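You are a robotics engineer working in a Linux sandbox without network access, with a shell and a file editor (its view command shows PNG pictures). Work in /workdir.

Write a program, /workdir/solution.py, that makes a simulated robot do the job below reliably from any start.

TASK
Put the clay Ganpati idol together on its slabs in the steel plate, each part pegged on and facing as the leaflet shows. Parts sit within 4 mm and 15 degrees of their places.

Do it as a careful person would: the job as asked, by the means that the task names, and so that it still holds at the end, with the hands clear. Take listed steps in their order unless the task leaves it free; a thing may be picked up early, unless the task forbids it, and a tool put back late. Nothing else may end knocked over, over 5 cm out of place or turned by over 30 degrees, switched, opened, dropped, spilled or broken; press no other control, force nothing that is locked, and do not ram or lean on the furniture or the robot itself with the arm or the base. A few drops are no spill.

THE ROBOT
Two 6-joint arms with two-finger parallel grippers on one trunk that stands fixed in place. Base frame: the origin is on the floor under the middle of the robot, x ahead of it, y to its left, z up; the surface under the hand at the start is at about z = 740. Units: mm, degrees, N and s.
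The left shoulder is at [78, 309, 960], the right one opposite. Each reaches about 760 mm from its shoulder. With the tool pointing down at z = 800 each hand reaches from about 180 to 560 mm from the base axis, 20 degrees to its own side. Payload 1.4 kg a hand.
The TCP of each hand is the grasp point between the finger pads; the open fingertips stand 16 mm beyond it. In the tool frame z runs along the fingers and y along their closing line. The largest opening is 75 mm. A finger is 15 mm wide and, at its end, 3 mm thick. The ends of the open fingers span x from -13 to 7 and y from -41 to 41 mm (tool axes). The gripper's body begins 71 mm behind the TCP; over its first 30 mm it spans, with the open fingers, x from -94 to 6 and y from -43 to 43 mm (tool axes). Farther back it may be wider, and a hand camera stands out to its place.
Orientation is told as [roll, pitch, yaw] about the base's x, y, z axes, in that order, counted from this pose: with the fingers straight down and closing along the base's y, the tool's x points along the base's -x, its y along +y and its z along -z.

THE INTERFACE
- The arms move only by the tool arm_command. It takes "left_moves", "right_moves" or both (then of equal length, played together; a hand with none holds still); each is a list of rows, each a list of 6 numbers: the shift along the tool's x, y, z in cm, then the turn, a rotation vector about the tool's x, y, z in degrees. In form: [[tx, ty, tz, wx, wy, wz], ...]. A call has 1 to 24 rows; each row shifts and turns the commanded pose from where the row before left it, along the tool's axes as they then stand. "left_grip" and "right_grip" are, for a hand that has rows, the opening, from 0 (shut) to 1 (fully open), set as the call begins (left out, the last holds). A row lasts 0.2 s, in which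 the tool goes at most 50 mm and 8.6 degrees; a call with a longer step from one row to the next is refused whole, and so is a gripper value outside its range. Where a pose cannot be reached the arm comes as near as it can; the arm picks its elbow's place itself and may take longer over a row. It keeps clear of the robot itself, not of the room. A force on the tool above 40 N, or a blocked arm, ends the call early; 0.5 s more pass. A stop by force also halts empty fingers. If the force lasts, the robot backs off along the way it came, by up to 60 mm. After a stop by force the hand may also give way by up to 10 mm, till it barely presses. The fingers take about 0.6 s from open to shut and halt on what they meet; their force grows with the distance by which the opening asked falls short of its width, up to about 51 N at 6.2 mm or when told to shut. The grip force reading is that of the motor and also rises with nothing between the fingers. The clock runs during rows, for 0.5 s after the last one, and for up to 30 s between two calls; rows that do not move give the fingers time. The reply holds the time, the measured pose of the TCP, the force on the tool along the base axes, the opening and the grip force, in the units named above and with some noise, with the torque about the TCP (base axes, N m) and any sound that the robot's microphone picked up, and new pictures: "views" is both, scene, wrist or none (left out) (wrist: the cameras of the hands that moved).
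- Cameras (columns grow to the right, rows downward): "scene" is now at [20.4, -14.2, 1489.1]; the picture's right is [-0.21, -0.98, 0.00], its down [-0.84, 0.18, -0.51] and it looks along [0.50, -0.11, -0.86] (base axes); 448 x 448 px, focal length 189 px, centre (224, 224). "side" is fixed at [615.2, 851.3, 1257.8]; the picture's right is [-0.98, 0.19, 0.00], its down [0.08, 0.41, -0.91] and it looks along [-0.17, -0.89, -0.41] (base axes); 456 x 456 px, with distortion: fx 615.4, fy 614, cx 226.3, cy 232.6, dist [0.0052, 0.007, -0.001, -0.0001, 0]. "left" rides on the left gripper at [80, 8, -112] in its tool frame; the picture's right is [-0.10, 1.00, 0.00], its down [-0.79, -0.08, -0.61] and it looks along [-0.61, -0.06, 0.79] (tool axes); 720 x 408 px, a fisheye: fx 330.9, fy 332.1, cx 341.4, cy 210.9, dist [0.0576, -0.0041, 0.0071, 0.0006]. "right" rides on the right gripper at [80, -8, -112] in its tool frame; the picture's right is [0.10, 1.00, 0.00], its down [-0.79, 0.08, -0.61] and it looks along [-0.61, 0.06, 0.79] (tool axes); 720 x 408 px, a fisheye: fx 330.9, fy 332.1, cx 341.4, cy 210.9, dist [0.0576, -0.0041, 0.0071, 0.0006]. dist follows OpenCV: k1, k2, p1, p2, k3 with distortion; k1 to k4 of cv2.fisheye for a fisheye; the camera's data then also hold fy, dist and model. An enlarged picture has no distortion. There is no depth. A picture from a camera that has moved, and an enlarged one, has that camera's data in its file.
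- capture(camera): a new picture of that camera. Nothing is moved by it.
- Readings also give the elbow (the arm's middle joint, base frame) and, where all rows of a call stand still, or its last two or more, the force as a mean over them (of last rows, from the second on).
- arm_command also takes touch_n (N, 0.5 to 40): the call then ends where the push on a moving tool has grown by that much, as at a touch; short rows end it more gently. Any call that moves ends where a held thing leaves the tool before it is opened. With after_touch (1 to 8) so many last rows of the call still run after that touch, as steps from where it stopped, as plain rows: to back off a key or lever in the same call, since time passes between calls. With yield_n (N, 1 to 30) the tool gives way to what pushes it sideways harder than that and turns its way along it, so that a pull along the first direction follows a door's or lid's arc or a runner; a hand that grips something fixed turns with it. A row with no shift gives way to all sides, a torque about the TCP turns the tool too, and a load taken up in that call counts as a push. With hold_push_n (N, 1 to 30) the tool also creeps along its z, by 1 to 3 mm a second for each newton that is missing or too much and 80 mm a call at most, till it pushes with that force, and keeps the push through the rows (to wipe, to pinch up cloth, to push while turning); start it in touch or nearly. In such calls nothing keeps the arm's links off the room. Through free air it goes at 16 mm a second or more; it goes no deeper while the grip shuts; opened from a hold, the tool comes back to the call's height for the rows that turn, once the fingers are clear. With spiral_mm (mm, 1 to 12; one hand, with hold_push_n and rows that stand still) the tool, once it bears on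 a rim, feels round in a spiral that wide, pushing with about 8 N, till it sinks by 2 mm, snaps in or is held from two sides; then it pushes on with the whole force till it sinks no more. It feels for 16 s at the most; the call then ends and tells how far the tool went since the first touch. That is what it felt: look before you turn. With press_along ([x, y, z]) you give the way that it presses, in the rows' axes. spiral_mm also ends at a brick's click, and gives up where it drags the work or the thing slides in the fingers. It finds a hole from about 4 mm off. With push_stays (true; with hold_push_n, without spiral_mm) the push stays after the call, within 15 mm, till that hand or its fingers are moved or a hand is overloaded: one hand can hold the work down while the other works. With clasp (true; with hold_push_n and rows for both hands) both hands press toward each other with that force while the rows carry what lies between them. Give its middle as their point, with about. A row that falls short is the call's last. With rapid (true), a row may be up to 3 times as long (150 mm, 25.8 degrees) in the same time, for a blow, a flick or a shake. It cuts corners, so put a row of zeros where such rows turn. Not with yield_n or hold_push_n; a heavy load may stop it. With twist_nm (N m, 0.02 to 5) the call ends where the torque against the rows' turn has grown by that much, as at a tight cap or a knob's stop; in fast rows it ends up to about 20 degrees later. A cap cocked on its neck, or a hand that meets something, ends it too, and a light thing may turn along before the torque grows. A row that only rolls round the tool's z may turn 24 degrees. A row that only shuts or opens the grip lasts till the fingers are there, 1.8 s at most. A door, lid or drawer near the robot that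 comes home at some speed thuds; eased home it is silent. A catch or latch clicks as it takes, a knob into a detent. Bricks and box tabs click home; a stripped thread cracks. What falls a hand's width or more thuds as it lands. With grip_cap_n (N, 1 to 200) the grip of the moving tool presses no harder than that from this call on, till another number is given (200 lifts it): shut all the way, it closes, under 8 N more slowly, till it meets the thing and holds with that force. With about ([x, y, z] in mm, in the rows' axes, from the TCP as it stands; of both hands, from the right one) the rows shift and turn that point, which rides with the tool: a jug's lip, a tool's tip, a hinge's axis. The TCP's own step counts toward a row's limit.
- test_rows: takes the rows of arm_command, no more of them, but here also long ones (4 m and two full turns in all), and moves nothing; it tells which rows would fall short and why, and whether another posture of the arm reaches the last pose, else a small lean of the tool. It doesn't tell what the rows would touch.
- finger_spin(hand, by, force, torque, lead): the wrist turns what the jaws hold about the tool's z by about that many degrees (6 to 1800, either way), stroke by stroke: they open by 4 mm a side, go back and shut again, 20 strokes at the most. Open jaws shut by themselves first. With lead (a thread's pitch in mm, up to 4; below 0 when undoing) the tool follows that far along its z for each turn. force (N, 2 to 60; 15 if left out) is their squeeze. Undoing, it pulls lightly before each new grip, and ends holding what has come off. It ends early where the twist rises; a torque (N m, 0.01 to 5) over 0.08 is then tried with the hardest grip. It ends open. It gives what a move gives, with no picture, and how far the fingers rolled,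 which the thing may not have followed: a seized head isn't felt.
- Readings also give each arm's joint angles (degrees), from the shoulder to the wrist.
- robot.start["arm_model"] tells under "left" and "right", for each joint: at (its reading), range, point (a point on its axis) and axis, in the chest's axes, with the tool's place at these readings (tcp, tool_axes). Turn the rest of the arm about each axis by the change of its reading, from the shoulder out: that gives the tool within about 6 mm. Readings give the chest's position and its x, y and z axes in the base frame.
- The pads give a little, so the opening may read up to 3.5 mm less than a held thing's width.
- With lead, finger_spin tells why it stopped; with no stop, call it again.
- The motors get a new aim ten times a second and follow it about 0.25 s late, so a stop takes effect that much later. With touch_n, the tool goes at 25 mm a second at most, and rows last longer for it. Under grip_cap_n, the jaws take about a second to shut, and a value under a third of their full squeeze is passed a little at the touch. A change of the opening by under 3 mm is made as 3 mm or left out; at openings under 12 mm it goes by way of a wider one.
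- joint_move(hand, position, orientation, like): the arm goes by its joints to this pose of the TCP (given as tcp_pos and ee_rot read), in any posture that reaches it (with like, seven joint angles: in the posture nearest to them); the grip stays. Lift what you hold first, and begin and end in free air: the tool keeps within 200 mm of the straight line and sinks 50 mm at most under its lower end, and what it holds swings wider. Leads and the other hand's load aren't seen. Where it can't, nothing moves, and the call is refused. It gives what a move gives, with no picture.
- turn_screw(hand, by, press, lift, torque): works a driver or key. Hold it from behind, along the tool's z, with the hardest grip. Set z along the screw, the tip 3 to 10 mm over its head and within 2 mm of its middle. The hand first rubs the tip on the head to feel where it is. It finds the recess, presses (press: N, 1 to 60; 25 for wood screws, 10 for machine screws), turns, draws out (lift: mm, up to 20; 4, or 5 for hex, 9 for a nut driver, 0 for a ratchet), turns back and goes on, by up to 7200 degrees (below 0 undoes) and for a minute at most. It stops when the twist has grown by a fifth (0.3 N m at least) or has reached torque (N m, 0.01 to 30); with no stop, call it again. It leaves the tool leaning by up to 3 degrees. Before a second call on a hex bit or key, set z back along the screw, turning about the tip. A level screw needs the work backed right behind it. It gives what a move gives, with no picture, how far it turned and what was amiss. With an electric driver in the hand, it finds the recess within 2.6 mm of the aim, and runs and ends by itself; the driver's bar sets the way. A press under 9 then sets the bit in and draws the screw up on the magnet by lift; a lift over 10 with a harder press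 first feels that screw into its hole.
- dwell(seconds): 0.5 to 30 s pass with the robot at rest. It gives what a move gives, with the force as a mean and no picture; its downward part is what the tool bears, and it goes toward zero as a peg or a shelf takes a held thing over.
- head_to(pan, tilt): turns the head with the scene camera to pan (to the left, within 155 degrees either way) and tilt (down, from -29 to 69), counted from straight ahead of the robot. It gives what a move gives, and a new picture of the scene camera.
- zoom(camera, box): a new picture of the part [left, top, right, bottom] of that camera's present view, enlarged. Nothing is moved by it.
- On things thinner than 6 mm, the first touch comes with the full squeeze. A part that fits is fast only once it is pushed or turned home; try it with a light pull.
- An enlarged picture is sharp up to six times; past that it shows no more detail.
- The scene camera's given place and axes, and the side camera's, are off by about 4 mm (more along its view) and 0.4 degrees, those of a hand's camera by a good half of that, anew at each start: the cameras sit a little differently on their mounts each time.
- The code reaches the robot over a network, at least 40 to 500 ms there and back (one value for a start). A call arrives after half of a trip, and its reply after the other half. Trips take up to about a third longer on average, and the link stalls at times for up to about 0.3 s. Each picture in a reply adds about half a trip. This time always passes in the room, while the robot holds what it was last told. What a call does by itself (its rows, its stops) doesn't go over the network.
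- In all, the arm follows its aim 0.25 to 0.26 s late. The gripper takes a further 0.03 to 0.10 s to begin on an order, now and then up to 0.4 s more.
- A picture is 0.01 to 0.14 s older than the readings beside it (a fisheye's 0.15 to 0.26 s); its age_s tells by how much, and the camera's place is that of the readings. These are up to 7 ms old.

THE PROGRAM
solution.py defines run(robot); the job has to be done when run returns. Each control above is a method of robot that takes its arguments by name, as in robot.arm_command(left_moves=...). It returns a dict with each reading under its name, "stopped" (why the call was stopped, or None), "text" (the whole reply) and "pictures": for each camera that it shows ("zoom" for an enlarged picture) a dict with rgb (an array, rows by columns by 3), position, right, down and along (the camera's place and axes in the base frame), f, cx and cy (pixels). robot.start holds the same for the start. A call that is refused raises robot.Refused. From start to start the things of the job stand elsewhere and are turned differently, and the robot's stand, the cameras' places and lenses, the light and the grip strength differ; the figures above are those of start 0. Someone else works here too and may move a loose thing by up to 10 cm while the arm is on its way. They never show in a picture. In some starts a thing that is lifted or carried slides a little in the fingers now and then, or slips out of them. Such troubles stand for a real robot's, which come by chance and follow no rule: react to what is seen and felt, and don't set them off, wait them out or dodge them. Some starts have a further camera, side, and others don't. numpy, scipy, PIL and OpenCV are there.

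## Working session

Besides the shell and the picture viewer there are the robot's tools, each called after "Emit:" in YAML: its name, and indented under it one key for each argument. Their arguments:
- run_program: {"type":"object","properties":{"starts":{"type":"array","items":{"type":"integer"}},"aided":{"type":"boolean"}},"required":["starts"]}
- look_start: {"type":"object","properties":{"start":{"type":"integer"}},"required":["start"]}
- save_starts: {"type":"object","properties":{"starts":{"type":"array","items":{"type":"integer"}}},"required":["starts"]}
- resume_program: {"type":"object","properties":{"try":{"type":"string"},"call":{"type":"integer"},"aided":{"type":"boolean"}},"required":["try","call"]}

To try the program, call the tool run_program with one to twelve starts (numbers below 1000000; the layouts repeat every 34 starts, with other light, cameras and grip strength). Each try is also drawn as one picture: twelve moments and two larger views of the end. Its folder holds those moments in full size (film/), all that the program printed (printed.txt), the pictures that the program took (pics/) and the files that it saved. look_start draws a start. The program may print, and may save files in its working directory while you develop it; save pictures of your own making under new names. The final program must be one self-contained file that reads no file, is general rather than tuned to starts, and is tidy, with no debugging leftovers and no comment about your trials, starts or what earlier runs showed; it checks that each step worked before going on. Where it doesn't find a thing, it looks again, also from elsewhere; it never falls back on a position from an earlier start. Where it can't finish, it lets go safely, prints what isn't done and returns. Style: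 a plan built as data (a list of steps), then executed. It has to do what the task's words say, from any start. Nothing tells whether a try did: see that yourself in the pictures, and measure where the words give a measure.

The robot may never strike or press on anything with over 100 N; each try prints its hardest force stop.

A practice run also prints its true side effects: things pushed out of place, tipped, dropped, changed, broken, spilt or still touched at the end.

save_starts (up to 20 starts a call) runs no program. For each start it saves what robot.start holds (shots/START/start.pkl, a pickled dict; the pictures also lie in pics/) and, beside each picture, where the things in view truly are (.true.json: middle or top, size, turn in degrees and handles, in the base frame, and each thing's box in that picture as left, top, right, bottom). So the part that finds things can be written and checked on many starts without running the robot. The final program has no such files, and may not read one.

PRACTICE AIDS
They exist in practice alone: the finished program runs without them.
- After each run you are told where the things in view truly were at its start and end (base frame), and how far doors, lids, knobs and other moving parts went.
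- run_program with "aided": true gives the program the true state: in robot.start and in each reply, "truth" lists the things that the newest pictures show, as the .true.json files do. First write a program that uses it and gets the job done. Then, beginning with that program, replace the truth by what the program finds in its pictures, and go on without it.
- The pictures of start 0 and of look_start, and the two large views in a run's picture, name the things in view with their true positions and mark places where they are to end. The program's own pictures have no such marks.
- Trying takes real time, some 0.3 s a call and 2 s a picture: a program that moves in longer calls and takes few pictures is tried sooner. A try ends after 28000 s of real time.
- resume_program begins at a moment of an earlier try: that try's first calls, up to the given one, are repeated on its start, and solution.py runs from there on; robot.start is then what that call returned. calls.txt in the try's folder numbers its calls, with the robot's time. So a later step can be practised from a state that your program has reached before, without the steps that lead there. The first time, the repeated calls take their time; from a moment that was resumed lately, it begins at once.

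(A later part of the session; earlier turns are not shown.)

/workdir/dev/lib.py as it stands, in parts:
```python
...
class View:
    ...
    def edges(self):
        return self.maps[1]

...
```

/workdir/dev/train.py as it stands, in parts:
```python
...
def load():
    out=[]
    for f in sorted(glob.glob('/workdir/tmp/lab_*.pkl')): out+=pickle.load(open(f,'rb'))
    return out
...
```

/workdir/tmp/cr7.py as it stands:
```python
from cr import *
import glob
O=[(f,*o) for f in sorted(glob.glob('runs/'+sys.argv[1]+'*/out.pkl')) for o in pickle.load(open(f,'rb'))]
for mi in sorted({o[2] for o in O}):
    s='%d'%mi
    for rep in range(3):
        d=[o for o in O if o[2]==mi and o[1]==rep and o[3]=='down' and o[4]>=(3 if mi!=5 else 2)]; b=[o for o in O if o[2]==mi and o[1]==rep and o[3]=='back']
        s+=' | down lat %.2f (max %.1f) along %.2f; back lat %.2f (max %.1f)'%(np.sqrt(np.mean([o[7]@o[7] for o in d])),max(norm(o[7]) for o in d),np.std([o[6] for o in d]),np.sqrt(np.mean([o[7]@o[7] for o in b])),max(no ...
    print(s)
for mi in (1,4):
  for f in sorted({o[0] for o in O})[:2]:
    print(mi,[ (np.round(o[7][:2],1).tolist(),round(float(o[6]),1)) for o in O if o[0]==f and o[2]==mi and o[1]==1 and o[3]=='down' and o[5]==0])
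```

```bash
cd /workdir && cat tmp/cr.py | head -30; ls runs | tail -12; cat > tmp/cr8.py <<'E'
from cr import *
import glob
R=[]
for f in sorted(glob.glob('runs/016*/out.pkl')):
    O=pickle.load(open(f,'rb'))
    for i in (0,1):
        P=[o for o in O if o[4]==i]
        for a,b in zip(P,P[1:]):
            if a[:2]==b[:2] and b[1] in (0,1,2,3,5,7):
                dx=b[9]-a[9]; R.append((b[1],b[2]=='back',b[3],*dx,*(dx+b[8]),*a[8]))
R=np.array(R); print(R.shape)
np.set_printoptions(precision=2,suppress=True,linewidth=200)
for modes in ((3,5,7),(0,1,2)):
  S=R[np.isin(R[:,0],modes)]
  for j in range(6):
    dx,u=S[:,3+j],S[:,9+j]; edges=np.array([-1.5,-.9,-.7,-.5,-.35,-.25,-.15,-.05,.05,.15,.25,.35,.5,.7,.9,1.5])
    print(modes,j,' '.join('%5.2f:%5.2f±%.2f'%(u[m].mean(),dx[m].mean(),(dx[m]).std()) for lo,hi in zip(edges,edges[1:]) if (m:=(u>lo)&(u<=hi)).sum()>8))
E
cd tmp && python cr8.py 2>&1 | head -40; cd ..; python tmp/cr8.py
```

```text
import sys; sys.path.insert(0,'dev')
from data import *
np.set_printoptions(precision=2,suppress=True,linewidth=200)
def track(L,h):
    aim=None; out=[]
    for e in L:
        if e['_name']=='joint_move' and e['_args']['hand']==h: aim=read_pose({h+'_tcp_pos':e['_args']['position'],h+'_ee_rot':e['_args']['orientation']},h)
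        if e['_name']=='arm_command' and h+'_moves' in e['_args'] and aim is not None:
            for r in e['_args'][h+'_moves']: aim=aim@pose(turn(np.array(r[3:])),10*np.array(r[:3]))
            T=read_pose(e,h); out.append((e['_n'],e['t'],e['_args'][h+'_moves'],ik(h,aim)[0],ik(h,T)[0],T,aim,e))
    return out
if __name__=='__main__':
  L=load('runs/'+sys.argv[1]); O=track(L,sys.argv[2])
  for p,o in zip(O,O[1:]):
    if int(sys.argv[3])<=o[0]<=int(sys.argv[4]): print(o[0],'%.1f'%(o[1]-p[1]),len(o[2]),'daim',o[3]-p[3],'dq',o[4]-p[4],'lag',o[3]-o[4],'dp',np.round((o[5]-p[5])[:3,3],1))
013_start9
014_start11
014_start12
014_start16
014_start2
014_start8
014_start9
015_start5
015_start9
016_start13
016_start5
016_start9
Traceback (most recent call last):
  File "/workdir/tmp/cr8.py", line 1, in <module>
    from cr import *
  File "/workdir/tmp/cr.py", line 2, in <module>
    from data import *
ModuleNotFoundError: No module named 'data'
(1368, 21)
(3, 5, 7) 0 -0.39:-0.21±0.07 -0.30:-0.15±0.08 -0.19:-0.08±0.09 -0.10:-0.03±0.07  0.00: 0.01±0.07  0.10: 0.02±0.08  0.20: 0.07±0.09  0.29: 0.13±0.11  0.41: 0.22±0.09
(3, 5, 7) 1 -1.07:-0.54±0.26 -0.78:-0.26±0.16 -0.59:-0.15±0.14 -0.42:-0.08±0.10 -0.30:-0.05±0.09 -0.20:-0.02±0.07 -0.10: 0.01±0.07 -0.00: 0.00±0.06  0.10: 0.01±0.08  0.21: 0.05±0.09  0.30: 0.06±0.10  0.40: 0.13±0.11  0.54: 0.23±0.09
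(3, 5, 7) 2 -1.13:-0.67±0.34 -0.78:-0.55±0.31 -0.59:-0.37±0.25 -0.43:-0.19±0.20 -0.30:-0.12±0.18 -0.19:-0.09±0.21 -0.10:-0.08±0.18 -0.01: 0.07±0.20  0.10: 0.07±0.18  0.21: 0.08±0.16  0.30: 0.17±0.17  0.44: 0.30±0.23  0.59: 0.41±0.22  0.80: 0.51±0.21  1.12: 0.79±0.32
(3, 5, 7) 3 -1.13:-0.75±0.28 -0.80:-0.48±0.18 -0.60:-0.39±0.17 -0.46:-0.28±0.15 -0.31:-0.20±0.15 -0.20:-0.14±0.18  0.00:-0.00±0.12  0.10: 0.19±0.22  0.21: 0.10±0.15  0.30: 0.22±0.21  0.43: 0.31±0.23  0.59: 0.45±0.23  0.79: 0.49±0.30  1.12: 0.75±0.34
(3, 5, 7) 4 -0.41:-0.13±0.17 -0.30:-0.05±0.08 -0.20:-0.06±0.09 -0.10:-0.01±0.05  0.00: 0.00±0.07  0.09: 0.02±0.06  0.19: 0.03±0.08  0.29: 0.04±0.08  0.40: 0.12±0.14
(3, 5, 7) 5 -0.59:-0.31±0.21 -0.42:-0.19±0.18 -0.30:-0.09±0.09 -0.20:-0.03±0.09 -0.10:-0.03±0.08  0.00: 0.02±0.09  0.11: 0.04±0.09  0.20: 0.03±0.08  0.29: 0.08±0.12  0.41: 0.11±0.13  0.59: 0.32±0.18
(0, 1, 2) 0 -0.41:-0.24±0.07 -0.29:-0.14±0.10 -0.19:-0.07±0.08 -0.10:-0.04±0.10 -0.00: 0.01±0.08  0.10: 0.03±0.08  0.19: 0.10±0.09  0.29: 0.17±0.10  0.42: 0.24±0.10
(0, 1, 2) 1 -1.04:-0.48±0.26 -0.77:-0.24±0.16 -0.59:-0.15±0.14 -0.43:-0.08±0.10 -0.30:-0.03±0.09 -0.20:-0.01±0.09 -0.11: 0.01±0.08  0.01:-0.02±0.09  0.10: 0.00±0.07  0.20: 0.01±0.07  0.30: 0.05±0.10  0.43: 0.09±0.11  0.59: 0.19±0.14  0.74: 0.24±0.21
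(0, 1, 2) 2 -1.10:-0.64±0.45 -0.80:-0.46±0.27 -0.60:-0.25±0.27 -0.42:-0.13±0.18 -0.30:-0.10±0.23 -0.20:-0.06±0.11 -0.10:-0.03±0.21 -0.00: 0.01±0.17  0.10: 0.09±0.21  0.19: 0.13±0.26  0.30: 0.22±0.23  0.43: 0.34±0.24  0.61: 0.48±0.24  0.79: 0.54±0.25  1.10: 0.69±0.30
(0, 1, 2) 3 -1.10:-0.67±0.29 -0.79:-0.52±0.22 -0.60:-0.46±0.18 -0.43:-0.35±0.21 -0.29:-0.26±0.26 -0.20:-0.19±0.19 -0.10:-0.06±0.23 -0.00: 0.10±0.23  0.10: 0.09±0.15  0.21: 0.25±0.22  0.30: 0.22±0.15  0.44: 0.31±0.18  0.61: 0.41±0.22  0.79: 0.44±0.30  1.11: 0.67±0.37
(0, 1, 2) 4 -0.58:-0.14±0.13 -0.41:-0.20±0.17 -0.29:-0.04±0.10 -0.20:-0.03±0.07 -0.09:-0.02±0.07  0.00:-0.00±0.06  0.09: 0.01±0.06  0.20: 0.04±0.07  0.31: 0.08±0.11  0.40: 0.08±0.10  0.57: 0.19±0.14
(0, 1, 2) 5 -0.56:-0.27±0.20 -0.43:-0.12±0.14 -0.30:-0.07±0.11 -0.20:-0.04±0.09 -0.10:-0.02±0.09  0.00:-0.00±0.09  0.10: 0.03±0.08  0.20: 0.04±0.09  0.30: 0.07±0.12  0.42: 0.13±0.15  0.58: 0.33±0.23
```

```bash
cd /workdir && python tmp/cr7.py 016 | head -8; cat src/42_shapes.py src/40_solids.py
```

```text
0 | down lat 1.14 (max 2.4) along 1.92; back lat 1.15 (max 2.6) | down lat 0.95 (max 2.3) along 1.42; back lat 1.24 (max 2.5) | down lat 0.84 (max 1.6) along 1.04; back lat 1.30 (max 2.4)
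1 | down lat 1.63 (max 3.2) along 0.85; back lat 1.50 (max 3.2) | down lat 1.14 (max 2.4) along 1.86; back lat 1.23 (max 2.6) | down lat 0.91 (max 1.7) along 1.04; back lat 0.83 (max 1.8)
2 | down lat 0.85 (max 2.9) along 1.23; back lat 1.30 (max 3.0) | down lat 0.74 (max 1.3) along 0.76; back lat 1.08 (max 2.7) | down lat 0.63 (max 1.2) along 0.89; back lat 1.95 (max 3.6)
3 | down lat 0.70 (max 1.5) along 0.94; back lat 1.30 (max 3.1) | down lat 0.78 (max 1.8) along 0.95; back lat 1.41 (max 2.8) | down lat 0.62 (max 2.0) along 0.86; back lat 1.72 (max 4.5)
4 | down lat 0.73 (max 2.1) along 1.31; back lat 1.02 (max 2.2) | down lat 0.80 (max 1.8) along 1.13; back lat 0.99 (max 2.5) | down lat 0.84 (max 2.1) along 0.80; back lat 0.99 (max 2.1)
5 | down lat 1.08 (max 1.6) along 0.89; back lat 1.49 (max 2.8) | down lat 0.68 (max 1.4) along 0.94; back lat 1.34 (max 2.3) | down lat 0.78 (max 1.3) along 0.62; back lat 1.73 (max 2.9)
6 | down lat 0.89 (max 1.8) along 1.02; back lat 1.47 (max 3.1) | down lat 0.99 (max 2.3) along 0.84; back lat 1.14 (max 2.1) | down lat 0.89 (max 1.9) along 1.05; back lat 1.01 (max 3.0)
7 | down lat 0.78 (max 2.1) along 1.43; back lat 1.14 (max 2.3) | down lat 0.75 (max 1.8) along 1.08; back lat 1.50 (max 3.7) | down lat 0.64 (max 1.6) along 0.74; back lat 1.53 (max 3.2)
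# ======================================================================== the parts' shapes, upright and facing -y

def peg(p, foot, radius=2.5, height=11):
    return lathe(p - foot, (radius, -4), (radius, height - 3.5), (0.4 * radius, height))


def belly(p):
    clay = trim(3, egg(p, (0, 0, -8.5), (27.7, 27.8, 28.1)), p[..., 2] - 15.0, -28 - p[..., 2])
    return union(clay, peg(p, (0, 0, 16.2), 2.5, 11.3))


def chest(p):
    p = mirror(p, X)
    body = blend(4, egg(p, (0, -0.7, -9.2), (28.5, 22.0, 26.8)), limb(p, (0, 1.0, -3.0, 14.6), (34, 1.5, -1.3, 13.0)))
    clay = trim(3, body, p[..., 0] - 40.7, p[..., 2] - 8.9, -21 - p[..., 2])
    return union(clay, peg(p, (32.2, 1.5, 10.3)), peg(p, (0, -0.5, 10.3)))


def right_leg(p):
    thigh = limb(p, (-4.8, 21.7, -4.9, 12.7), (-18.7, -13.1, -4.8, 14.2))
    shin = limb(p, (-15.9, -13.8, -5.7, 12.8), (11.9, -23.9, -8.2, 9.2))
    foot = limb(p, (17.3, -24.9, -9.1, 8.1), (25.4, -29.4, -5.3, 6.7), (29.8, -30.4, -1.9, 2.9))
    clay = trim(3, blend(2, thigh, shin, foot), p[..., 2] - 7.1, -17 - p[..., 2])
    return union(clay, peg(p, (-14.2, -0.1, 6.0)))


def left_leg(p):
    return right_leg(p * [-1, 1, 1])


def blessing_arm(p):
    upper = limb(p, (-2.0, 11.0, -15.6, 9.8), (5.5, 21.4, 14.3, 10.3))
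    fore = limb(p, (-0.9, 7.1, -16.2, 9.9), (0.9, -18.6, -16.7, 9.1))
    palm = egg(p, (1.2, -25.9, -9.8), (9.2, 4.8, 12.6))
    fingers = block(p, (1.0, -27.6, 0.0), (8.5, 2.4, 8.5), 2)
    return trim(2, blend(2, upper, fore, palm, fingers), p[..., 0] - 11.3, -24 - p[..., 2])


def open_arm(p):
    upper = limb(p, (4.5, 19.2, -15.3, 9.8), (-3.1, 29.8, 14.2, 10.3))
    fore = limb(p, (3.5, 16.0, -15.9, 10.2), (1.7, -10.6, -16.6, 9.0))
    palm = trim(2, egg(p, (1.4, -29.3, -16.9), (11.4, 13.9, 9.2)), p[..., 2] + 15.2)
    clay = trim(2, blend(2, upper, fore, palm), -9.0 - p[..., 0], -24 - p[..., 2])
    return union(clay, peg(p, (1.5, -30.7, -15.7), 1.8, 10.5))


def bolster(p):
    p = mirror(p, X)
    roll = blend(2, limb(p, (0, 0, -1.0, 11.6), (11.7, 0, -1.0, 12.2)), egg(p, (23.7, 0, -0.8), (1.8, 2, 2)))
    return trim(2, roll, -21 / 2 - p[..., 2])


def ear(p):
    root = limb(p, (-13.2, 0, -22, 7.8), (-13.8, 0, 6.0, 6.8))
    flap = rounded(2, egg(p * [1, 0, 1], (2.7, 0, 0.3), (19.2, 20, 21.8)), abs(p[..., 1]) - 2.5)
    return trim(2, blend(2, root, flap), -22 - p[..., 2])


def head(p):
    p = mirror(p, X)
    skull = blend(3, egg(p, (0, 2.1, -8.2), (22.6, 23.9, 25.9)), egg(p, (8.7, -8.2, 3.1), (9.5, 10.0, 9.5)))
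    clay = trim(3, skull, -19.4 - p[..., 1], p[..., 2] - 15.0, -27 - p[..., 2])
    tusk = limb(p, (12.9, -11.7, -17.2, 3.7), (16.6, -24.3, -20.3, 1.8))
    mark = block(p, (0, -17.5, 5.1), (0.9, 2.2, 3.6))
    side = np.maximum(p[..., 0], abs(p[..., 2] + 10.9))
    socket = outline(side, p[..., 1], [(-9, -25), (2.7, -25), (2.7, -19), (6, -15), (6, -12), (-9, -12)])
    return union(np.maximum(clay, -socket), tusk, mark, peg(p, (0, 2.1, 14.9)))


def trunk(p):
    nose = limb(p, (0.1, -7.4, 1.4, 9.7), (-0.1, -13.7, -15.4, 8.5), (1.0, -17.1, -28.9, 7.5),
                (5.8, -19.1, -40.7, 6.4), (15.9, -20.1, -44.8, 5.3), (23.3, -20.0, -38.9, 4.3))
    x, y, z = np.moveaxis(p @ rot(X, -20), -1, 0)
    square_peg = outline(np.maximum(abs(x), abs(z)), y, [(-9, -3), (2.6, -3), (2.6, 12.6), (1, 15.5), (-9, 15.5)])
    return union(trim(2, nose, p[..., 1]), square_peg)


def crown(p):
    return lathe(p, (21.6, -22), (21.8, -12.9), (17.7, -11), (18.2, -5.2), (13.3, -2), (13.6, 2.5), (8.0, 7.5),
                 (7.6, 11.0), (3.1, 15.2), (1.1, 21.3))


def modak(p):
    return lathe(p, (13 / 2, -11), (9.5, -7.8), (9.6, -1.7), (6.2, 4.4), (1.2, 10.8))


def mouse(p):
    body = egg(p, (4.6, 0.7, -2.3), (14.2, 9.2, 10.6))
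    snout = limb(p, (-7.7, 0.7, 2.9, 6.6), (-18.3, 0.7, 3.8, 2.2))
    ears = egg(mirror(p - (0, 0.7, 0), Y), (-6.6, 4.8, 8.8), (1.1, 2.7, 3.1))
    tail = limb(p, (16.7, 0.8, -6.3, 2), (20.2, -2.5, -7.4, 1.4), (16.4, -7.1, -7.2, 1.3), (8.8, -8.7, -7.3, 1.5))
    return trim(1, union(blend(3, body, snout), ears, tail), -19 / 2 - p[..., 2])


def halo(p):
    p = mirror(p, X)
    disc = rounded(3, np.hypot(p[..., 0], p[..., 2] - 27.6) - 52.1, abs(p[..., 1] - 0.4) - 5.1)
    stem = outline(p[..., 0], p[..., 2], [(-30, -79), (23.8, -79), (24.0, -58.6), (17.2, -15), (-30, -15)])
    return blend(3, disc, rounded(3, stem, abs(p[..., 1]) - 7.6))


def slabs(p):
    """The two slabs with their pegs; z counts from the table."""
    half = mirror(p, X)
    x, y, z = np.moveaxis(half, -1, 0)
    upper = rounded(7.6, rounded(20.2, x - 85.7, abs(y - 7.4) - 60.8), abs(z - 19) - 8)
    lower = rounded(6.6, rounded(20.3, x - 100.2, abs(y + 5.0) - 85.1), abs(z - 8.1) - 6.7)
    return union(upper, lower, peg(half, (56.4, 43.7, 27.0)), peg(half, (13.1, 53.7, 27.3)), peg(half, (0, 10.4, 27.4)),
                 peg(half, (52.4, -25.9, 27.6)), peg(p, (40.4, -72.3, 12.4)))


# ======================================================================== the gripper's shapes, in the tool's axes

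def finger(p):
    """A finger whose pad lies at y = 0."""
    x, y, z = np.moveaxis(p, -1, 0)
    side = outline(x, z, [(7.0, 16.0), (-4.0, 16.0), (-47.0, -29.0), (-66.0, -44.0), (-85, -50), (-94, -53), (-94, -62),
                          (7.0, -62)])
    back = outline(y, z, [(0, 16), (3.0, 16), (6.5, -8), (22.0, -52), (22.0, -62), (0, -62)])
    return rounded(0.3, side, back)


def wrist(p):
    """The gripper's body with its camera."""
    motor = rounded(3, np.hypot(p[..., 0] + 44, p[..., 1]) - 29, abs(p[..., 2] + 135) - 52)
    return union(block(p, (-44, 0, -74), (50, 44, 12), 2), motor, block(p, (-80, 0, -97), (12, 20, 12), 2),
                 limb(p, (-20, 0, -123, 5), (88, 0, -123, 5)), block(p, (88, 0, -122), (17, 22, 17), 5))
# ======================================================================== solids, told by their distance from points p

def egg(p, centre, radii):
    q = (p - centre) / radii + 1e-6
    return norm(q) * (norm(q) - 1) / norm(q / radii)


def limb(p, *joints):
    """A chain of rounded cones through joints (x, y, z, radius)."""
    gaps = []
    for a, b in zip(np.array(joints, float), np.array(joints[1:], float)):
        along = b - a
        share = np.clip((p - a[:3]) @ along[:3] / (along[:3] @ along[:3]), 0, 1)
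        gaps.append(norm(p - a[:3] - share[..., None] * along[:3]) - a[3] - share * along[3])
    return np.min(gaps, 0)


def rounded(edge, *gaps):
    """What lies within all of the given faces, which stand square to each other, with rounded edges."""
    q = np.stack(np.broadcast_arrays(*gaps), -1) + edge
    return norm(np.maximum(q, 0)) + np.minimum(q.max(-1), 0) - edge


def block(p, centre, half, edge=0.0):
    return rounded(edge, *np.moveaxis(abs(p - centre) - half, -1, 0))


def outline(u, v, corners):
    """Distance in a plane from a polygon."""
    q, gaps, inside = np.stack([u, v], -1), [], False
    for a, b in zip(np.array(corners, float), np.roll(corners, -1, 0).astype(float)):
        along = b - a
        share = np.clip((q - a) @ along / (along @ along), 0, 1)
        gaps.append(norm(q - a - share[..., None] * along))
        inside = inside ^ (((a[1] > v) != (b[1] > v)) & (u < a[0] + along[0] * (v - a[1]) / (along[1] + 1e-9)))
    return np.where(inside, -1, 1) * np.min(gaps, 0)


def lathe(p, *profile):
    """A solid turned about z, from its (radius, z) profile."""
    return outline(np.hypot(p[..., 0], p[..., 1]), p[..., 2], [*profile, (-50, profile[-1][1]), (-50, profile[0][1])])


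def blend(width, first, *others):
    for other in others:
        first = np.minimum(first, other) - np.maximum(width - abs(first - other), 0) ** 2 / (4 * width)
    return first


def trim(width, *gaps):
    return -blend(width, *(-gap for gap in gaps))


def union(*gaps):
    return np.min(np.broadcast_arrays(*gaps), 0)


def mirror(p, axis):
    return np.where(axis > 0, abs(p), p)


class Grid:
    """A shape's distances sampled between two corners and a margin round them."""

    def __init__(self, shape, low, high, step, margin):
        self.shape, self.step, self.low = shape, step, np.array(low, float) - margin
        xs, ys, zs = map(np.arange, self.low, np.add(high, margin + step), [step] * 3)
        layer = np.stack(np.meshgrid(0.0, ys, zs, indexing='ij'), -1)[0]
        self.grid = np.array([shape(layer + x * X) for x in xs], np.float32)
        self.last = np.array(self.grid.shape) - 1

    def distance(self, p):
        cell = (p - self.low) / self.step
        within = np.clip(cell, 0, self.last)
        gap = ndimage.map_coordinates(self.grid, within.reshape(-1, 3).T, order=1).reshape(p.shape[:-1])
        return np.where(gap > 0, np.hypot(gap, norm(cell - within) * self.step), gap)


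class Solid(Grid):
    """A finely sampled shape with points and normals on its skin."""

    def __init__(self, shape, low, high, step):
        super().__init__(shape, low, high, step, 8)
        self.surroundings = Grid(shape, low, high, 5, 70)
        points = self.low + step * np.argwhere(abs(self.grid) < 0.52 * step)
        for _ in range(2):
            points = points - self.slope(points) * shape(points)[:, None]
        self.points, self.normals = points, self.slope(points)
        self.pairs = cKDTree(points).query_pairs(1.55 * step, output_type='ndarray').T
        self.centre = (points.min(0) + points.max(0)) / 2
        self.radius = norm(points - self.centre).max()

    def slope(self, p):
        return unit(np.stack([self.shape(p + 0.2 * axis) - self.shape(p - 0.2 * axis) for axis in np.eye(3)], -1))

    def distance(self, p):
        gap = super().distance(p)
        gap[gap > 8] = self.surroundings.distance(p[gap > 8])
        return gap

    def crossed(self, starts, ways, far, within):
        """Whether rays come nearer to the solid than within, from just past their starts up to a distance."""
        middle = np.einsum('ij,ij->i', self.centre - starts, ways)
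        chord = (self.radius + within) ** 2 - norm(self.centre - starts) ** 2 + middle ** 2
        half = np.sqrt(np.maximum(chord, 0))
        at, end = np.maximum(middle - half, 1), np.minimum(middle + half, far)
        hit, going = np.zeros(len(starts), bool), np.flatnonzero(at < end)
        while len(going):
            cell = (starts[going] + at[going, None] * ways[going] - self.low) / self.step
            inner = np.clip(np.rint(cell), 0, self.last)
            gap = self.grid[tuple(inner.astype(int).T)]
            hit[going] = gap < within
            at[going] += np.maximum(np.maximum(gap, norm(cell - inner) * self.step) - within, 2 * self.step)
            going = going[~hit[going] & (at[going] < end[going])]
        return hit

    def rim(self, eye, spacing):
        """Points and normals, about spacing apart, where the skin turns away from an eye and is not hidden by itself."""
        facing = np.einsum('ij,ij->i', self.normals, eye - self.points)
        a, b = self.pairs[:, (facing[self.pairs[0]] > 0) != (facing[self.pairs[1]] > 0)]
        share = (facing[a] / (facing[a] - facing[b]))[:, None]
        points = self.points[a] + share * (self.points[b] - self.points[a])
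        normals = self.normals[a] + share * (self.normals[b] - self.normals[a])
        ways, ahead = unit(eye - points), unit(eye - self.centre)
        cells = np.rint((points - np.outer(points @ ahead, ahead)) / spacing) @ [1, 1009, 1000003]
        bulges = np.einsum('ij,ij->i', self.points[b] - self.points[a], ways) * (facing[b] - facing[a]) > 0
        chosen = np.flatnonzero(bulges)[np.unique(cells[bulges], return_index=True)[1]]
        points, normals, ways = points[chosen], unit(normals[chosen]), ways[chosen]
        seen = ~self.crossed(points + 0.4 * normals, ways, np.inf, -0.3 - self.step / 2)
        return points[seen], normals[seen]


@dataclass(eq=False)
class Body:
    """A solid at a pose."""
    solid: Solid
    T: np.ndarray

    @property
    def centre(self):
        return apply(self.T, self.solid.centre)

    @property
    def radius(self):
        return self.solid.radius

    def distance(self, points):
        return self.solid.distance((points - self.T[:3, 3]) @ self.T[:3, :3])

    def looms(self, eye):
        """The angle from its middle within which it lies for an eye."""
        share = self.solid.radius / norm(self.centre - eye)
        return np.degrees(np.arcsin(share)) if share < 1 else 180

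    def hides(self, points, eye, within=0.8):
        R, p = self.T[:3, :3], self.T[:3, 3]
        return self.solid.crossed((points - p) @ R, unit(eye - points) @ R, norm(eye - points) - 35, within)

    def rim(self, eye, others=(), spacing=1.5, view=None):
        """Its outline from an eye as far as the others leave it in view: points, and normals square to the sight."""
        points, normals = self.solid.rim(apply(inv(self.T), eye), spacing)
        points, normals = apply(self.T, points), normals @ self.T[:3, :3].T
        if view:
            seen = view.shows(view.project(points), 4)
            points, normals = points[seen], normals[seen]
        for other in others:
            apart = angle(other.centre - eye, self.centre - eye)
            if other is not self and apart < self.looms(eye) + other.looms(eye):
                seen = ~other.hides(points, eye)
                points, normals = points[seen], normals[seen]
        ways = unit(eye - points)
        return points, unit(normals - ways * np.einsum('ij,ij->i', normals, ways)[:, None])
```

```bash
cd /workdir && cat src/48_survey.py src/49_recognise.py; cat runs/015_start5/say.txt | cut -c1-200 | head -80
```

```text
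# ======================================================================== what stands on the table

BOARD = TABLE + 12


@dataclass(eq=False)
class Box:
    T: np.ndarray
    half: np.ndarray

    @property
    def centre(self):
        return self.T[:3, 3]

    @property
    def radius(self):
        return norm(self.half)

    @classmethod
    def standing(cls, centre, size, yaw, top):
        return cls(pose(rot(Z, yaw), (*centre, top - 100)), np.array([size[0] / 2, size[1] / 2, 100]))

    def distance(self, points):
        return block((points - self.T[:3, 3]) @ self.T[:3, :3], 0, self.half)


def level_at(boards, points):
    """The height of the table, or of the last of the boards, under points."""
    level = np.full(np.shape(points)[:-1], TABLE)
    for board in boards:
        level[board.distance(points * np.array([1, 1, 0]) + Z * TABLE) < 0] = board.centre[2] + board.half[2]
    return level


def blobs(mask, least):
    """The connected pieces of a mask that have so many pixels at least, the largest first."""
    _, labels, stats, _ = cv2.connectedComponentsWithStats(np.uint8(mask))
    sizes = stats[:, cv2.CC_STAT_AREA]
    return (labels == k for k in np.argsort(-sizes) if k and sizes[k] >= least)


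def pixels_of(mask):
    return np.argwhere(mask)[:, ::-1] + 0.5


def grown(mask, pixels):
    """A mask widened, or narrowed by a negative number."""
    disc = cv2.getStructuringElement(cv2.MORPH_ELLIPSE, (2 * int(abs(pixels) + 0.5) + 1,) * 2)
    return (cv2.dilate if pixels > 0 else cv2.erode)(np.uint8(mask), disc) > 0


def marked(view, uv):
    mask = np.zeros(view.rgb.shape[:2], bool)
    mask[tuple(uv[view.shows(uv, 0)].astype(int).T[::-1])] = True
    return mask


def silhouette(body, view, margin=0.0):
    mask, scale = marked(view, view.project(apply(body.T, body.solid.points))), view.scale(body.centre)
    return grown(grown(mask, (margin + 1) * scale), -scale) if mask.any() else mask


def mosaic(tiles, whole, low, high):
    """Enlarged pictures from one eye, matched in brightness to the whole one, as one that looks straight down."""
    eye, scale = whole.eye, 1.2
    size = np.int32(scale * np.subtract(high, low))
    plan = View(np.zeros((*size, 3), np.uint8), pose(frame(-Z, -Y), eye), scale * (eye[2] - TABLE),
                scale * (np.array(high) - eye[:2])[::-1])
    total, weights = np.zeros((*size, 3), np.float32), np.full((*size, 1), 1e-6, np.float32)
    for tile in tiles:
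        height, width = tile.rgb.shape[:2]
        uv = np.dstack(np.meshgrid(np.linspace(20, width - 20, 25), np.linspace(20, height - 20, 25)))
        gain = np.median((sample(whole.rgb, whole.project(eye + 500 * tile.rays(uv))) + 1.0) / (sample(tile.rgb, uv) + 1.0),
                         (0, 1))
        weight = plan.repaint(tile, np.float32(np.outer(np.hanning(height), np.hanning(width)) ** 2))[..., None]
        total += plan.repaint(tile) * np.float32(gain) * weight
        weights += weight
    total /= weights
    plan.rgb = np.uint8(np.minimum(total * (165 / np.percentile(total[::8, ::8].mean(2), 70)), 255))
    return plan


def find_base(plan):
    """The slabs' pose: they are the largest oblong of clay. Its height tells by how much the camera's is off."""
    found = []
    for blob in itertools.islice(blobs(grown(grown(plan.clay > 0.5, 8), -8), 15000), 4):
        centre, size, yaw = cv2.minAreaRect(np.float32(plan.on_level(pixels_of(blob), TABLE + 15)[:, :2]))
        if 140 < min(size) and max(size) < 260:
            close = plan.facing(np.array([*centre, TABLE]), 170, 1.3)
            for half_turn in (0, 180):
                T = pose(rot(Z, yaw + half_turn + 90 * (size[0] < size[1])), (*centre, TABLE))
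                chain = loosely(T, T[:3, 3], (0, 0, 8), (15, 15, 7))
                shots = [Shot(close, (), {SLABS: (SLABS.solid, chain)})]
                slide(shots, chain[1], (20, 20, 0))
                fit(shots, (6, 5, 4, 3, 2, 1.5), 2.5)
                found.append((agreement(shots, SLABS)[0], end_of(chain)))
                log('base', found[-1][0], found[-1][1][:3, 3])  # dev
    share, T = max(found, key=lambda entry: entry[0], default=(0, None))
    return T if share > 0.3 else None


def find_furniture(plan, base):
    """The boards, and boxes round what else is in the way: pegs and post on the boards, cloth, pots, the leaflet."""
    def footprint(mask, level):
        return cv2.minAreaRect(np.float32(plan.on_level(pixels_of(mask), level)[:, :2]))

    r, g, b = np.moveaxis(np.log(cv2.GaussianBlur(plan.rgb, (0, 0), 1) + np.float32(8)), 2, 0)
    clay = grown(plan.clay > 0.5, 3)
    plate = cv2.circle(np.zeros(clay.shape, np.uint8), np.int32(plan.project(base[:3, 3] + 12 * Z)), 190, 1, -1) > 0
    ground = np.median((r - g)[plan.rgb.any(2) & (r > 4.6)])
    ruddy = grown(grown((r - g > ground + 0.2) & ~plate, -2), 2)
    boards, others, on_board = [], [], np.zeros(clay.shape, np.uint8)
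    for blob in blobs(grown(grown(ruddy, 5), -5), 1500):
        centre, size, yaw = footprint(blob, BOARD - 4)
        if min(size) > 120 and blob.sum() > 0.7 * 1.44 * size[0] * size[1] and np.median((g - b)[blob]) > 0.12:
            boards.append(Box.standing(centre, size, yaw, BOARD))
            cv2.fillConvexPoly(on_board, cv2.convexHull(np.int32(pixels_of(blob))), 1)
        elif min(size) > 35 and centre[0] > base[0, 3] - 200:
            others.append(Box.standing(*footprint(blob, TABLE + 10), TABLE + 55))
    tan = grown(on_board, -3) & ~clay & (g - b > 0.25) & (g > np.median(g[on_board > 0]) + 0.2) & ~ruddy
    for blob in blobs(tan, 15):
        points = plan.on_level(pixels_of(blob), BOARD)[:, :2]
        away = unit(points.mean(0) - plan.eye[:2])
        foot = points[points @ away < (points @ away).min() + 6].mean(0)
        tall = blob.sum() > 250
        others.append(Box.standing(foot + 10 * away * tall, (26, 26) if tall else (6, 6), np.degrees(np.arctan2(*base[1::-1, 0])),
                                   BOARD + (84 if tall else 12)))
    ink = cv2.morphologyEx(g, cv2.MORPH_BLACKHAT, np.ones((7, 7), np.uint8)) > 0.1
    ink &= ~(plate | grown(clay | ruddy | (on_board > 0) | ~plan.rgb.any(2), 7))
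    return boards, [*others, find_leaflet(plan.on_level(pixels_of(ink), TABLE), base)]


def find_leaflet(ink, base):
    """A box behind the leaflet, which leans back: its foot is a long line of ink with bare table before it."""
    found = []
    for yaw in np.arange(-24, 24, 0.5):
        T = base @ pose(rot(Z, yaw))
        cells = np.histogram2d(*apply(inv(T), ink).T[:2], (np.arange(-320, 324, 4), np.arange(110, 330, 2)))[0] > 0
        line = (cells[:, :-1] | cells[:, 1:]).sum(0)
        for k in range(12, 75):
            found.append((line[k] - 2 * line[k - 12:k - 5].mean(), T @ pose(p=(0, 111 + 2 * k, 0)), cells[:, k - 1:k + 20]))
    _, T, cells = max(found, key=lambda entry: entry[0])
    inked = np.convolve(np.minimum(cells.sum(1), 3) - 0.5, np.ones(104), 'valid')
    return Box(T @ pose(rot(X, -34), (4 * inked.argmax() - 112, -8, 0)) @ pose(p=(0, 100, 130)), np.array([228, 100, 200]))



# ======================================================================== telling the loose parts and how they lie

class Piece(Body):
    """A part at a pose. share is how much of its outline the pictures bore out; sure tells that close ones did."""

    def __init__(self, kind, T, share=0.0, worth=0.0):
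        super().__init__(kind.solid, T)
        self.kind, self.share, self.worth, self.sure = kind, share, worth, False


def set_down(kind, T, boards, way=-Z):
    """The pose moved along a way until the part rests on the table or a board."""
    points, way = apply(T, kind.solid.points[::7]), way / -way[2]
    drop = points[:, 2].min() - TABLE - 6
    for _ in range(2):
        drop = (points[:, 2] - level_at(boards, points + drop * way)).min()
    return shifted(T, drop * way)


def stood_up(R):
    return rot(np.cross(R[:, 2], Z), angle(R[:, 2], Z)) @ R


def unexplained(view, known):
    """The map of clay without what known bodies cover."""
    clay = view.clay.copy()
    for body in known:
        clay[silhouette(body, view, 1.5)] = 0
    return clay


def suggestions(view, region, kinds, boards, whole):
    """Pieces whose outline suits a region of a picture that faces it, or a part of it; the likeliest first."""
    pieces = []
    for kind in kinds:
        level = BOARD - 6 + (-kind.low[2] if kind is HALO else 0.5 * kind.solid.radius)
        scale = view.scale(view.on_level(view.c, level))
        areas = region.sum() / scale ** 2 * np.array((0.7, 1.45) if whole else (0.15, 3))
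        worth, axes, uv = likenesses(kind.solid, view, scale, region, areas)
        tilts = angle(axes[:, :, 2], Z)
        for pool, count in ((tilts < 17, 2), (tilts >= 17, 4)):
            for _ in range(count if kind.alike < ROUND else count // 2):
                if pool.any():
                    k = np.flatnonzero(pool)[worth[pool].argmax()]
                    R, centre = stood_up(axes[k]) if tilts[k] < 17 else axes[k], view.on_level(uv[k], level)
                    T = set_down(kind, pose(R, centre - R @ kind.solid.centre), boards, centre - view.eye)
                    pieces.append(Piece(kind, T, worth=worth[k] * (1.15 if tilts[k] < 17 else 1)))
                    like = angle(axes[:, :, 2], R[:, 2]) < 30
                    pool &= ~(like & ((angle(axes[:, :, 0], R[:, 0]) < 30) | (kind.alike == ROUND)))
    return sorted(pieces, key=lambda piece: -piece.worth)[:14 if whole else 24]


def tested(pieces, views, known):
    """The pieces fitted to pictures from one side or more, the one that explains them best first."""
    gains = [unexplained(view, known) - 2 * (1 - view.clay) * view.rgb.any(2) for view in views]
    results = []
    for piece in pieces:
        upright, alone = piece.T[2, 2] > 0.999, len(views) == 1
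        chain = loosely(piece.T, piece.centre, (1.5, 1.5, 15) if upright else 15, (6, 6, 1.5 if alone else 3))
        shots = [Shot(view, () if alone else loosely(view.T, piece.centre, 0, 0.8), {piece: (piece.solid, chain)}, known)
                 for view in views]
        fit(shots, np.maximum(piece.radius / np.array([9, 13, 20, 40]), [2.5, 2, 1.3, 1]), max(1.2, piece.radius / 28))
        share, length = agreement(shots, piece)
        result = Piece(piece.kind, end_of(chain), share, (share - 1) * length)
        for shot, gain in zip(shots, gains):
            scale = shot.picture.scale(pieces[0].centre)
            result.worth += gain[silhouette(result, shot.view)].sum() / scale ** 2 / 12
            if piece in shot.rims:
                outline = grown(marked(shot.view, shot.traced(piece)[2]), max(1.1, piece.radius / 28) * scale)
                result.worth += norm(shot.view.edges[outline]).sum() / scale / 2
        result.worth -= len(views) * (piece.kind is not TRUNK) * min(angle(result.T[:3, 2], Z) / 3, 14)
        results.append(result)
    return sorted(results, key=lambda piece: -piece.worth)


def recognise(view, wanted, known, boards, possible):
    """Finds loose parts of the wanted kinds in a picture, apart from known bodies, where possible(piece) holds."""
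    wanted, known, found = list(wanted), list(known), []
    for whole, least in ((True, 0.72), (False, 0.6), (False, 0.45)):
        options = []
        for blob in blobs(grown(grown(unexplained(view, known) > 0.5, -2), 2), 60) if wanted else ():
            uv = pixels_of(blob)
            centre = view.on_level((uv.min(0) + uv.max(0)) / 2, BOARD + 10)
            size = norm(uv.max(0) - uv.min(0)) / 2 / view.scale(centre)
            if 7 < size < 240 and possible(centre):
                close = view.facing(centre, size + 25, 1.6)
                region = close.repaint(view, np.uint8(blob)) > 0
                likely = tested(suggestions(close, region, dict.fromkeys(wanted), boards, whole), [close], known)
                options.append([piece for piece in likely if piece.worth > 0.75 * likely[0].worth or not whole])
        while options := [rest for option in options if (rest := [piece for piece in option if piece.kind in wanted])]:
            best = options.pop(int(np.argmax([option[0].share for option in options])))[0]
            if best.share > least and best.worth > 0:
                wanted.remove(best.kind)
                known.append(front_kept(best, X - Z / 4))
                found.append(best)
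    return found


def close_ups(piece, views):
    return [view.facing(piece.centre, 1.15 * piece.radius + 22, np.clip(90 / piece.radius, 1.4, 2.6)) for view in views]


def identify(piece, views, known, boards):
    """The piece as close pictures from several sides show it, whichever way it was thought to lie."""
    centre, views, pieces = piece.centre, close_ups(piece, views), [piece]
    for view in views:
        near = np.zeros(view.clay.shape, np.uint8)
        cv2.circle(near, np.int32(view.c), int((piece.radius + 10) * view.scale(centre)), 1, -1)
        region = (unexplained(view, known) > 0.5) & (near > 0)
        if region.sum() > 100:
            pieces += suggestions(view, region, [piece.kind], boards, False)
    best = tested(pieces, views, known)[0]
    count = 1 if piece.kind.alike > 1 else 2 if best.share > 0.87 else 10
    axes = [R @ rot(Z, 360 * k / count) for R in (best.T[:3, :3], frame(Z, best.T[:3, 0])) for k in range(count)]
    pieces = [Piece(best.kind, pose(R, best.centre - R @ best.solid.centre)) for R in axes]
    return front_kept(tested(pieces, views, known)[0], piece.T[:3, 1])


def front_kept(piece, back):
    """The halo has the same outline from both sides; of the two poses this gives that whose back points a given way."""
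    if piece.kind is HALO and piece.T[:3, 1] @ back < 0:
        piece.T = piece.T @ pose(rot(Z, 180))
    return piece
25 t17 base 0.52 [ 423.8 -151.9  736.4]
25 t17 base 0.79 [ 434.1 -151.6  736.4]
159 t214 calibrated [0.3 0.4 0.7 0.6 1.1 1.2 0.9 1.4 0.6 0.5 0.2 0.6 0.2 0.5 0.6 0.4 0.3 0.2 0.2] [-3.7  3.5  0. ]
159 t214 STATE right bolster cpu 22
169 t225 seen bolster False 0.98 [-0.5 -2.3 -2.2]
169 t225 seen modak False 0.54 [-2.7 -6.6  7.5]
169 t225 direct [(np.float64(3.9), 'left')]
169 t225 PICK right bolster left 23 5
176 t235 sighted 1.0 [ 0.1  0.4 -0.3] [0.3 0.  0. ]
182 t241 sighted 1.0 [-0.1  0.3 -0.5] [0.3 0.  0. ]
189 t249 gripped 23.3 22.4 16.2 [-0.6  0.2 -1.1]
195 t255 load 1 0.98 [-0.2 -0.7  0.2] [-0.   1.  -1.4] 22.4
195 t255 onward [(np.float64(1.1), 'seat')]
213 t277 observed 0.82 0.81 idol [-0.3  0.  -0.2 -0.5 -1.4 -1. ] cam [-0.1 -1.9 -1.4] part [-1.4  0.3  1.7  0.1  2.2 -0.1]
213 t277 misfit [39.5  3.6] [ 0.5 -2.  -0.6]
222 t285 observed 0.71 0.77 idol [ 0.1  0.2  0.2  0.7  1.  -0.2] cam [ 0.5 -0.9 -1.6] part [-0.8  0.5 -0.1 -0.2 -0.2  0.1]
222 t285 misfit [16.5  0.9] [ 0.4 -0.7  0.6]
232 t295 lowered 12.88
235 t296 observed 0.73 0.75 idol [ 0.1  0.1 -0.2 -0.5 -0.8  0.2] cam [-0.1 -1.3 -1.4] part [-0.8  0.3  0.3  0.7  0.7 -0.5]
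235 t296 misfit [12.4  2.5] [ 0.1 -1.   0.4]
242 t302 observed 0.69 0.76 idol [ 0.  -0.1  0.1  1.2  1.1  0.1] cam [ 0.9 -0.6 -1.1] part [-0.3 -0.3  0.3 -0.4 -0.6  0. ]
242 t302 misfit [13.4  4.4] [ 0.2  0.2 -0.5]
258 t317 lowered -0.97
261 t318 observed 0.81 0.75 idol [ 0.1  0.   0.1 -0.2 -0.4 -0.4] cam [ 0.8 -0.9 -1.5] part [-0.3  0.9 -0.2  0.4  0.1 -0.2]
261 t318 misfit [-0.2  1.1] [1.  0.  0.2]
269 t324 observed 0.76 0.75 idol [-0.1 -0.  -0.1  0.3  0.3  0.3] cam [ 1.  -0.6 -1.2] part [-0.2  0.5  0.1 -0.1  0.2 -0.1]
269 t324 misfit [-0.   0.9] [0.6 0.1 0.1]
278 t333 lowered -0.42
281 t334 observed 0.77 0.76 idol [ 0.  -0.1  0.1  0.1 -0.1 -0.2] cam [ 1.1 -0.9 -1.6] part [ 0.  -0.1  0.3 -0.1 -0.   0.2]
281 t334 misfit [0.1 0.6] [-0.2  0.4 -0.2]
290 t343 observed 0.68 0.88 idol [-0.   0.1 -0.1 -0.5  0.1  0.6] cam [ 0.5 -0.5 -1. ] part [ 0.8 -0.5 -0.1 -1.  -1.2  0.4]
290 t343 misfit [-0.8  0.5] [ 0.8 -0.2 -0.3]
290 t343 STATE left bolster cpu 30
302 t359 seen bolster False 0.99 [-3.4  1.7  0.8]
302 t359 seen modak False 1.0 [-3.4  1.4  1.3]
302 t359 seen open_arm False 0.97 [-3.3  1.2  0.4]
302 t359 seen ear False 0.94 [-3.3  1.4 -0.4]
302 t359 direct [(np.float64(3.0), 'right')]
302 t359 PICK left bolster right 23 11
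309 t371 sighted 1.0 [-0.1  0.1  0.2] [0.  0.  0.1]
315 t376 sighted 1.0 [ 0.1 -0.1  0.4] [-0.1 -0.2  0. ]
322 t384 gripped 23.3 22.4 16.4 [ 0.9  0.4 -1.5]
328 t390 load 1 1.0 [0.9 0.1 0.6] [-0.2 -1.  -0.6] 22.4
328 t390 onward [(np.float64(0.6), 'seat')]
351 t421 observed 0.81 0.86 idol [-0.  -0.1  0.3 -0.7  0.5  0.3] cam [1.6 2.5 1.9] part [ 0.2  1.   0.3 -0.2 -0.2 -0.5]
351 t421 misfit [38.7  2.6] [-0.9 -0.3 -0.9]
358 t427 observed 0.88 0.82 idol [ 0.1 -0.  -0.3  0.  -0.9  0.2] cam [1.9 1.2 1.9] part [ 0.4 -0.6  0.2 -0.1  0.3  0. ]
358 t427 misfit [17.3  2.2] [ 0.4 -0.5  0.1]
372 t440 lowered -1.21
375 t441 observed 0.84 0.82 idol [-0.   0.1  0.1 -0.1  0.5 -0. ] cam [1.6 1.4 1.6] part [-0.   1.1 -0.6 -0.3 -0.3 -0. ]
375 t441 misfit [-1.1  0.4] [-1.1  0.2  0.5]
385 t450 observed 0.86 0.82 idol [ 0.1 -0.1 -0.1  0.2 -0.8 -0.4] cam [1.8 0.7 1.3] part [ 0.1 -0.1 -0.7 -0.3 -0.6  0.1]
385 t450 misfit [-1.   0.6] [-0.9 -0.  -0.1]
385 t450 STATE belly cpu 36
395 t462 seen belly False 0.99 [-1.1 -0.5 -0.4]
395 t462 direct [(np.float64(1.2), 'left'), (np.float64(0.8), 'right')]
395 t462 PICK belly right 55 24
405 t479 sighted 0.99 [2.8 1.7 2. ] [ 0.2 -0.1  0.1]
412 t487 sighted 1.0 [ 1.2 -1.1 -0. ] [-0.  -0.1  0.1]
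418 t493 sighted 0.97 [ 0.2 -0.4  0.1] [ 0.1 -0.   0.1]
425 t501 gripped 55.4 53.2 16.6 [-0.4  0.9 -1.4]
432 t508 load 1 0.93 [ 0.2 -0.6 -0.1] [ 0.2 -2.4 -0.1] 52.8
432 t508 onward [(np.float64(0.2), 'seat')]
446 t524 observed 0.78 0.76 idol [ 0.2  0.2  0.  -0.1  1.1  0.4] cam [ 1.   1.2 -0. ] part [-0.   0.6  0.   0.   0.6 -0.1]
446 t524 misfit [34.   5.4] [-0.5  1.   0.2]
454 t531 observed 0.8 0.75 idol [ 0.1  0.2 -0.  -0.  -0.5  0.1] cam [1.  0.4 0.3] part [ 0.1 -0.3 -0.1  0.   0.1 -0.3]
454 t531 misfit [15.7  1.2] [-0.3 -0.1 -0.1]
469 t546 lowered 0.23
472 t547 observed 0.81 0.84 idol [ 0.1  0.1 -0.2  0.1 -0.7  0.1] cam [0.6 0.  0.7] part [ 0.1 -0.9 -0.1  0.4 -0.5 -0.3]
472 t547 misfit [0.  0.8] [ 0.1 -0.9  0.2]
481 t555 observed 0.85 0.73 idol [-0.2 -0.   0.3 -0.2  1.  -0.5] cam [0.6 0.8 0.2] part [-0.3  0.8  0.5 -0.3  0.  -0.5]
481 t555 misfit [-0.3  0.3] [-0.1 -0.   0.7]
481 t555 END cpu 43
```

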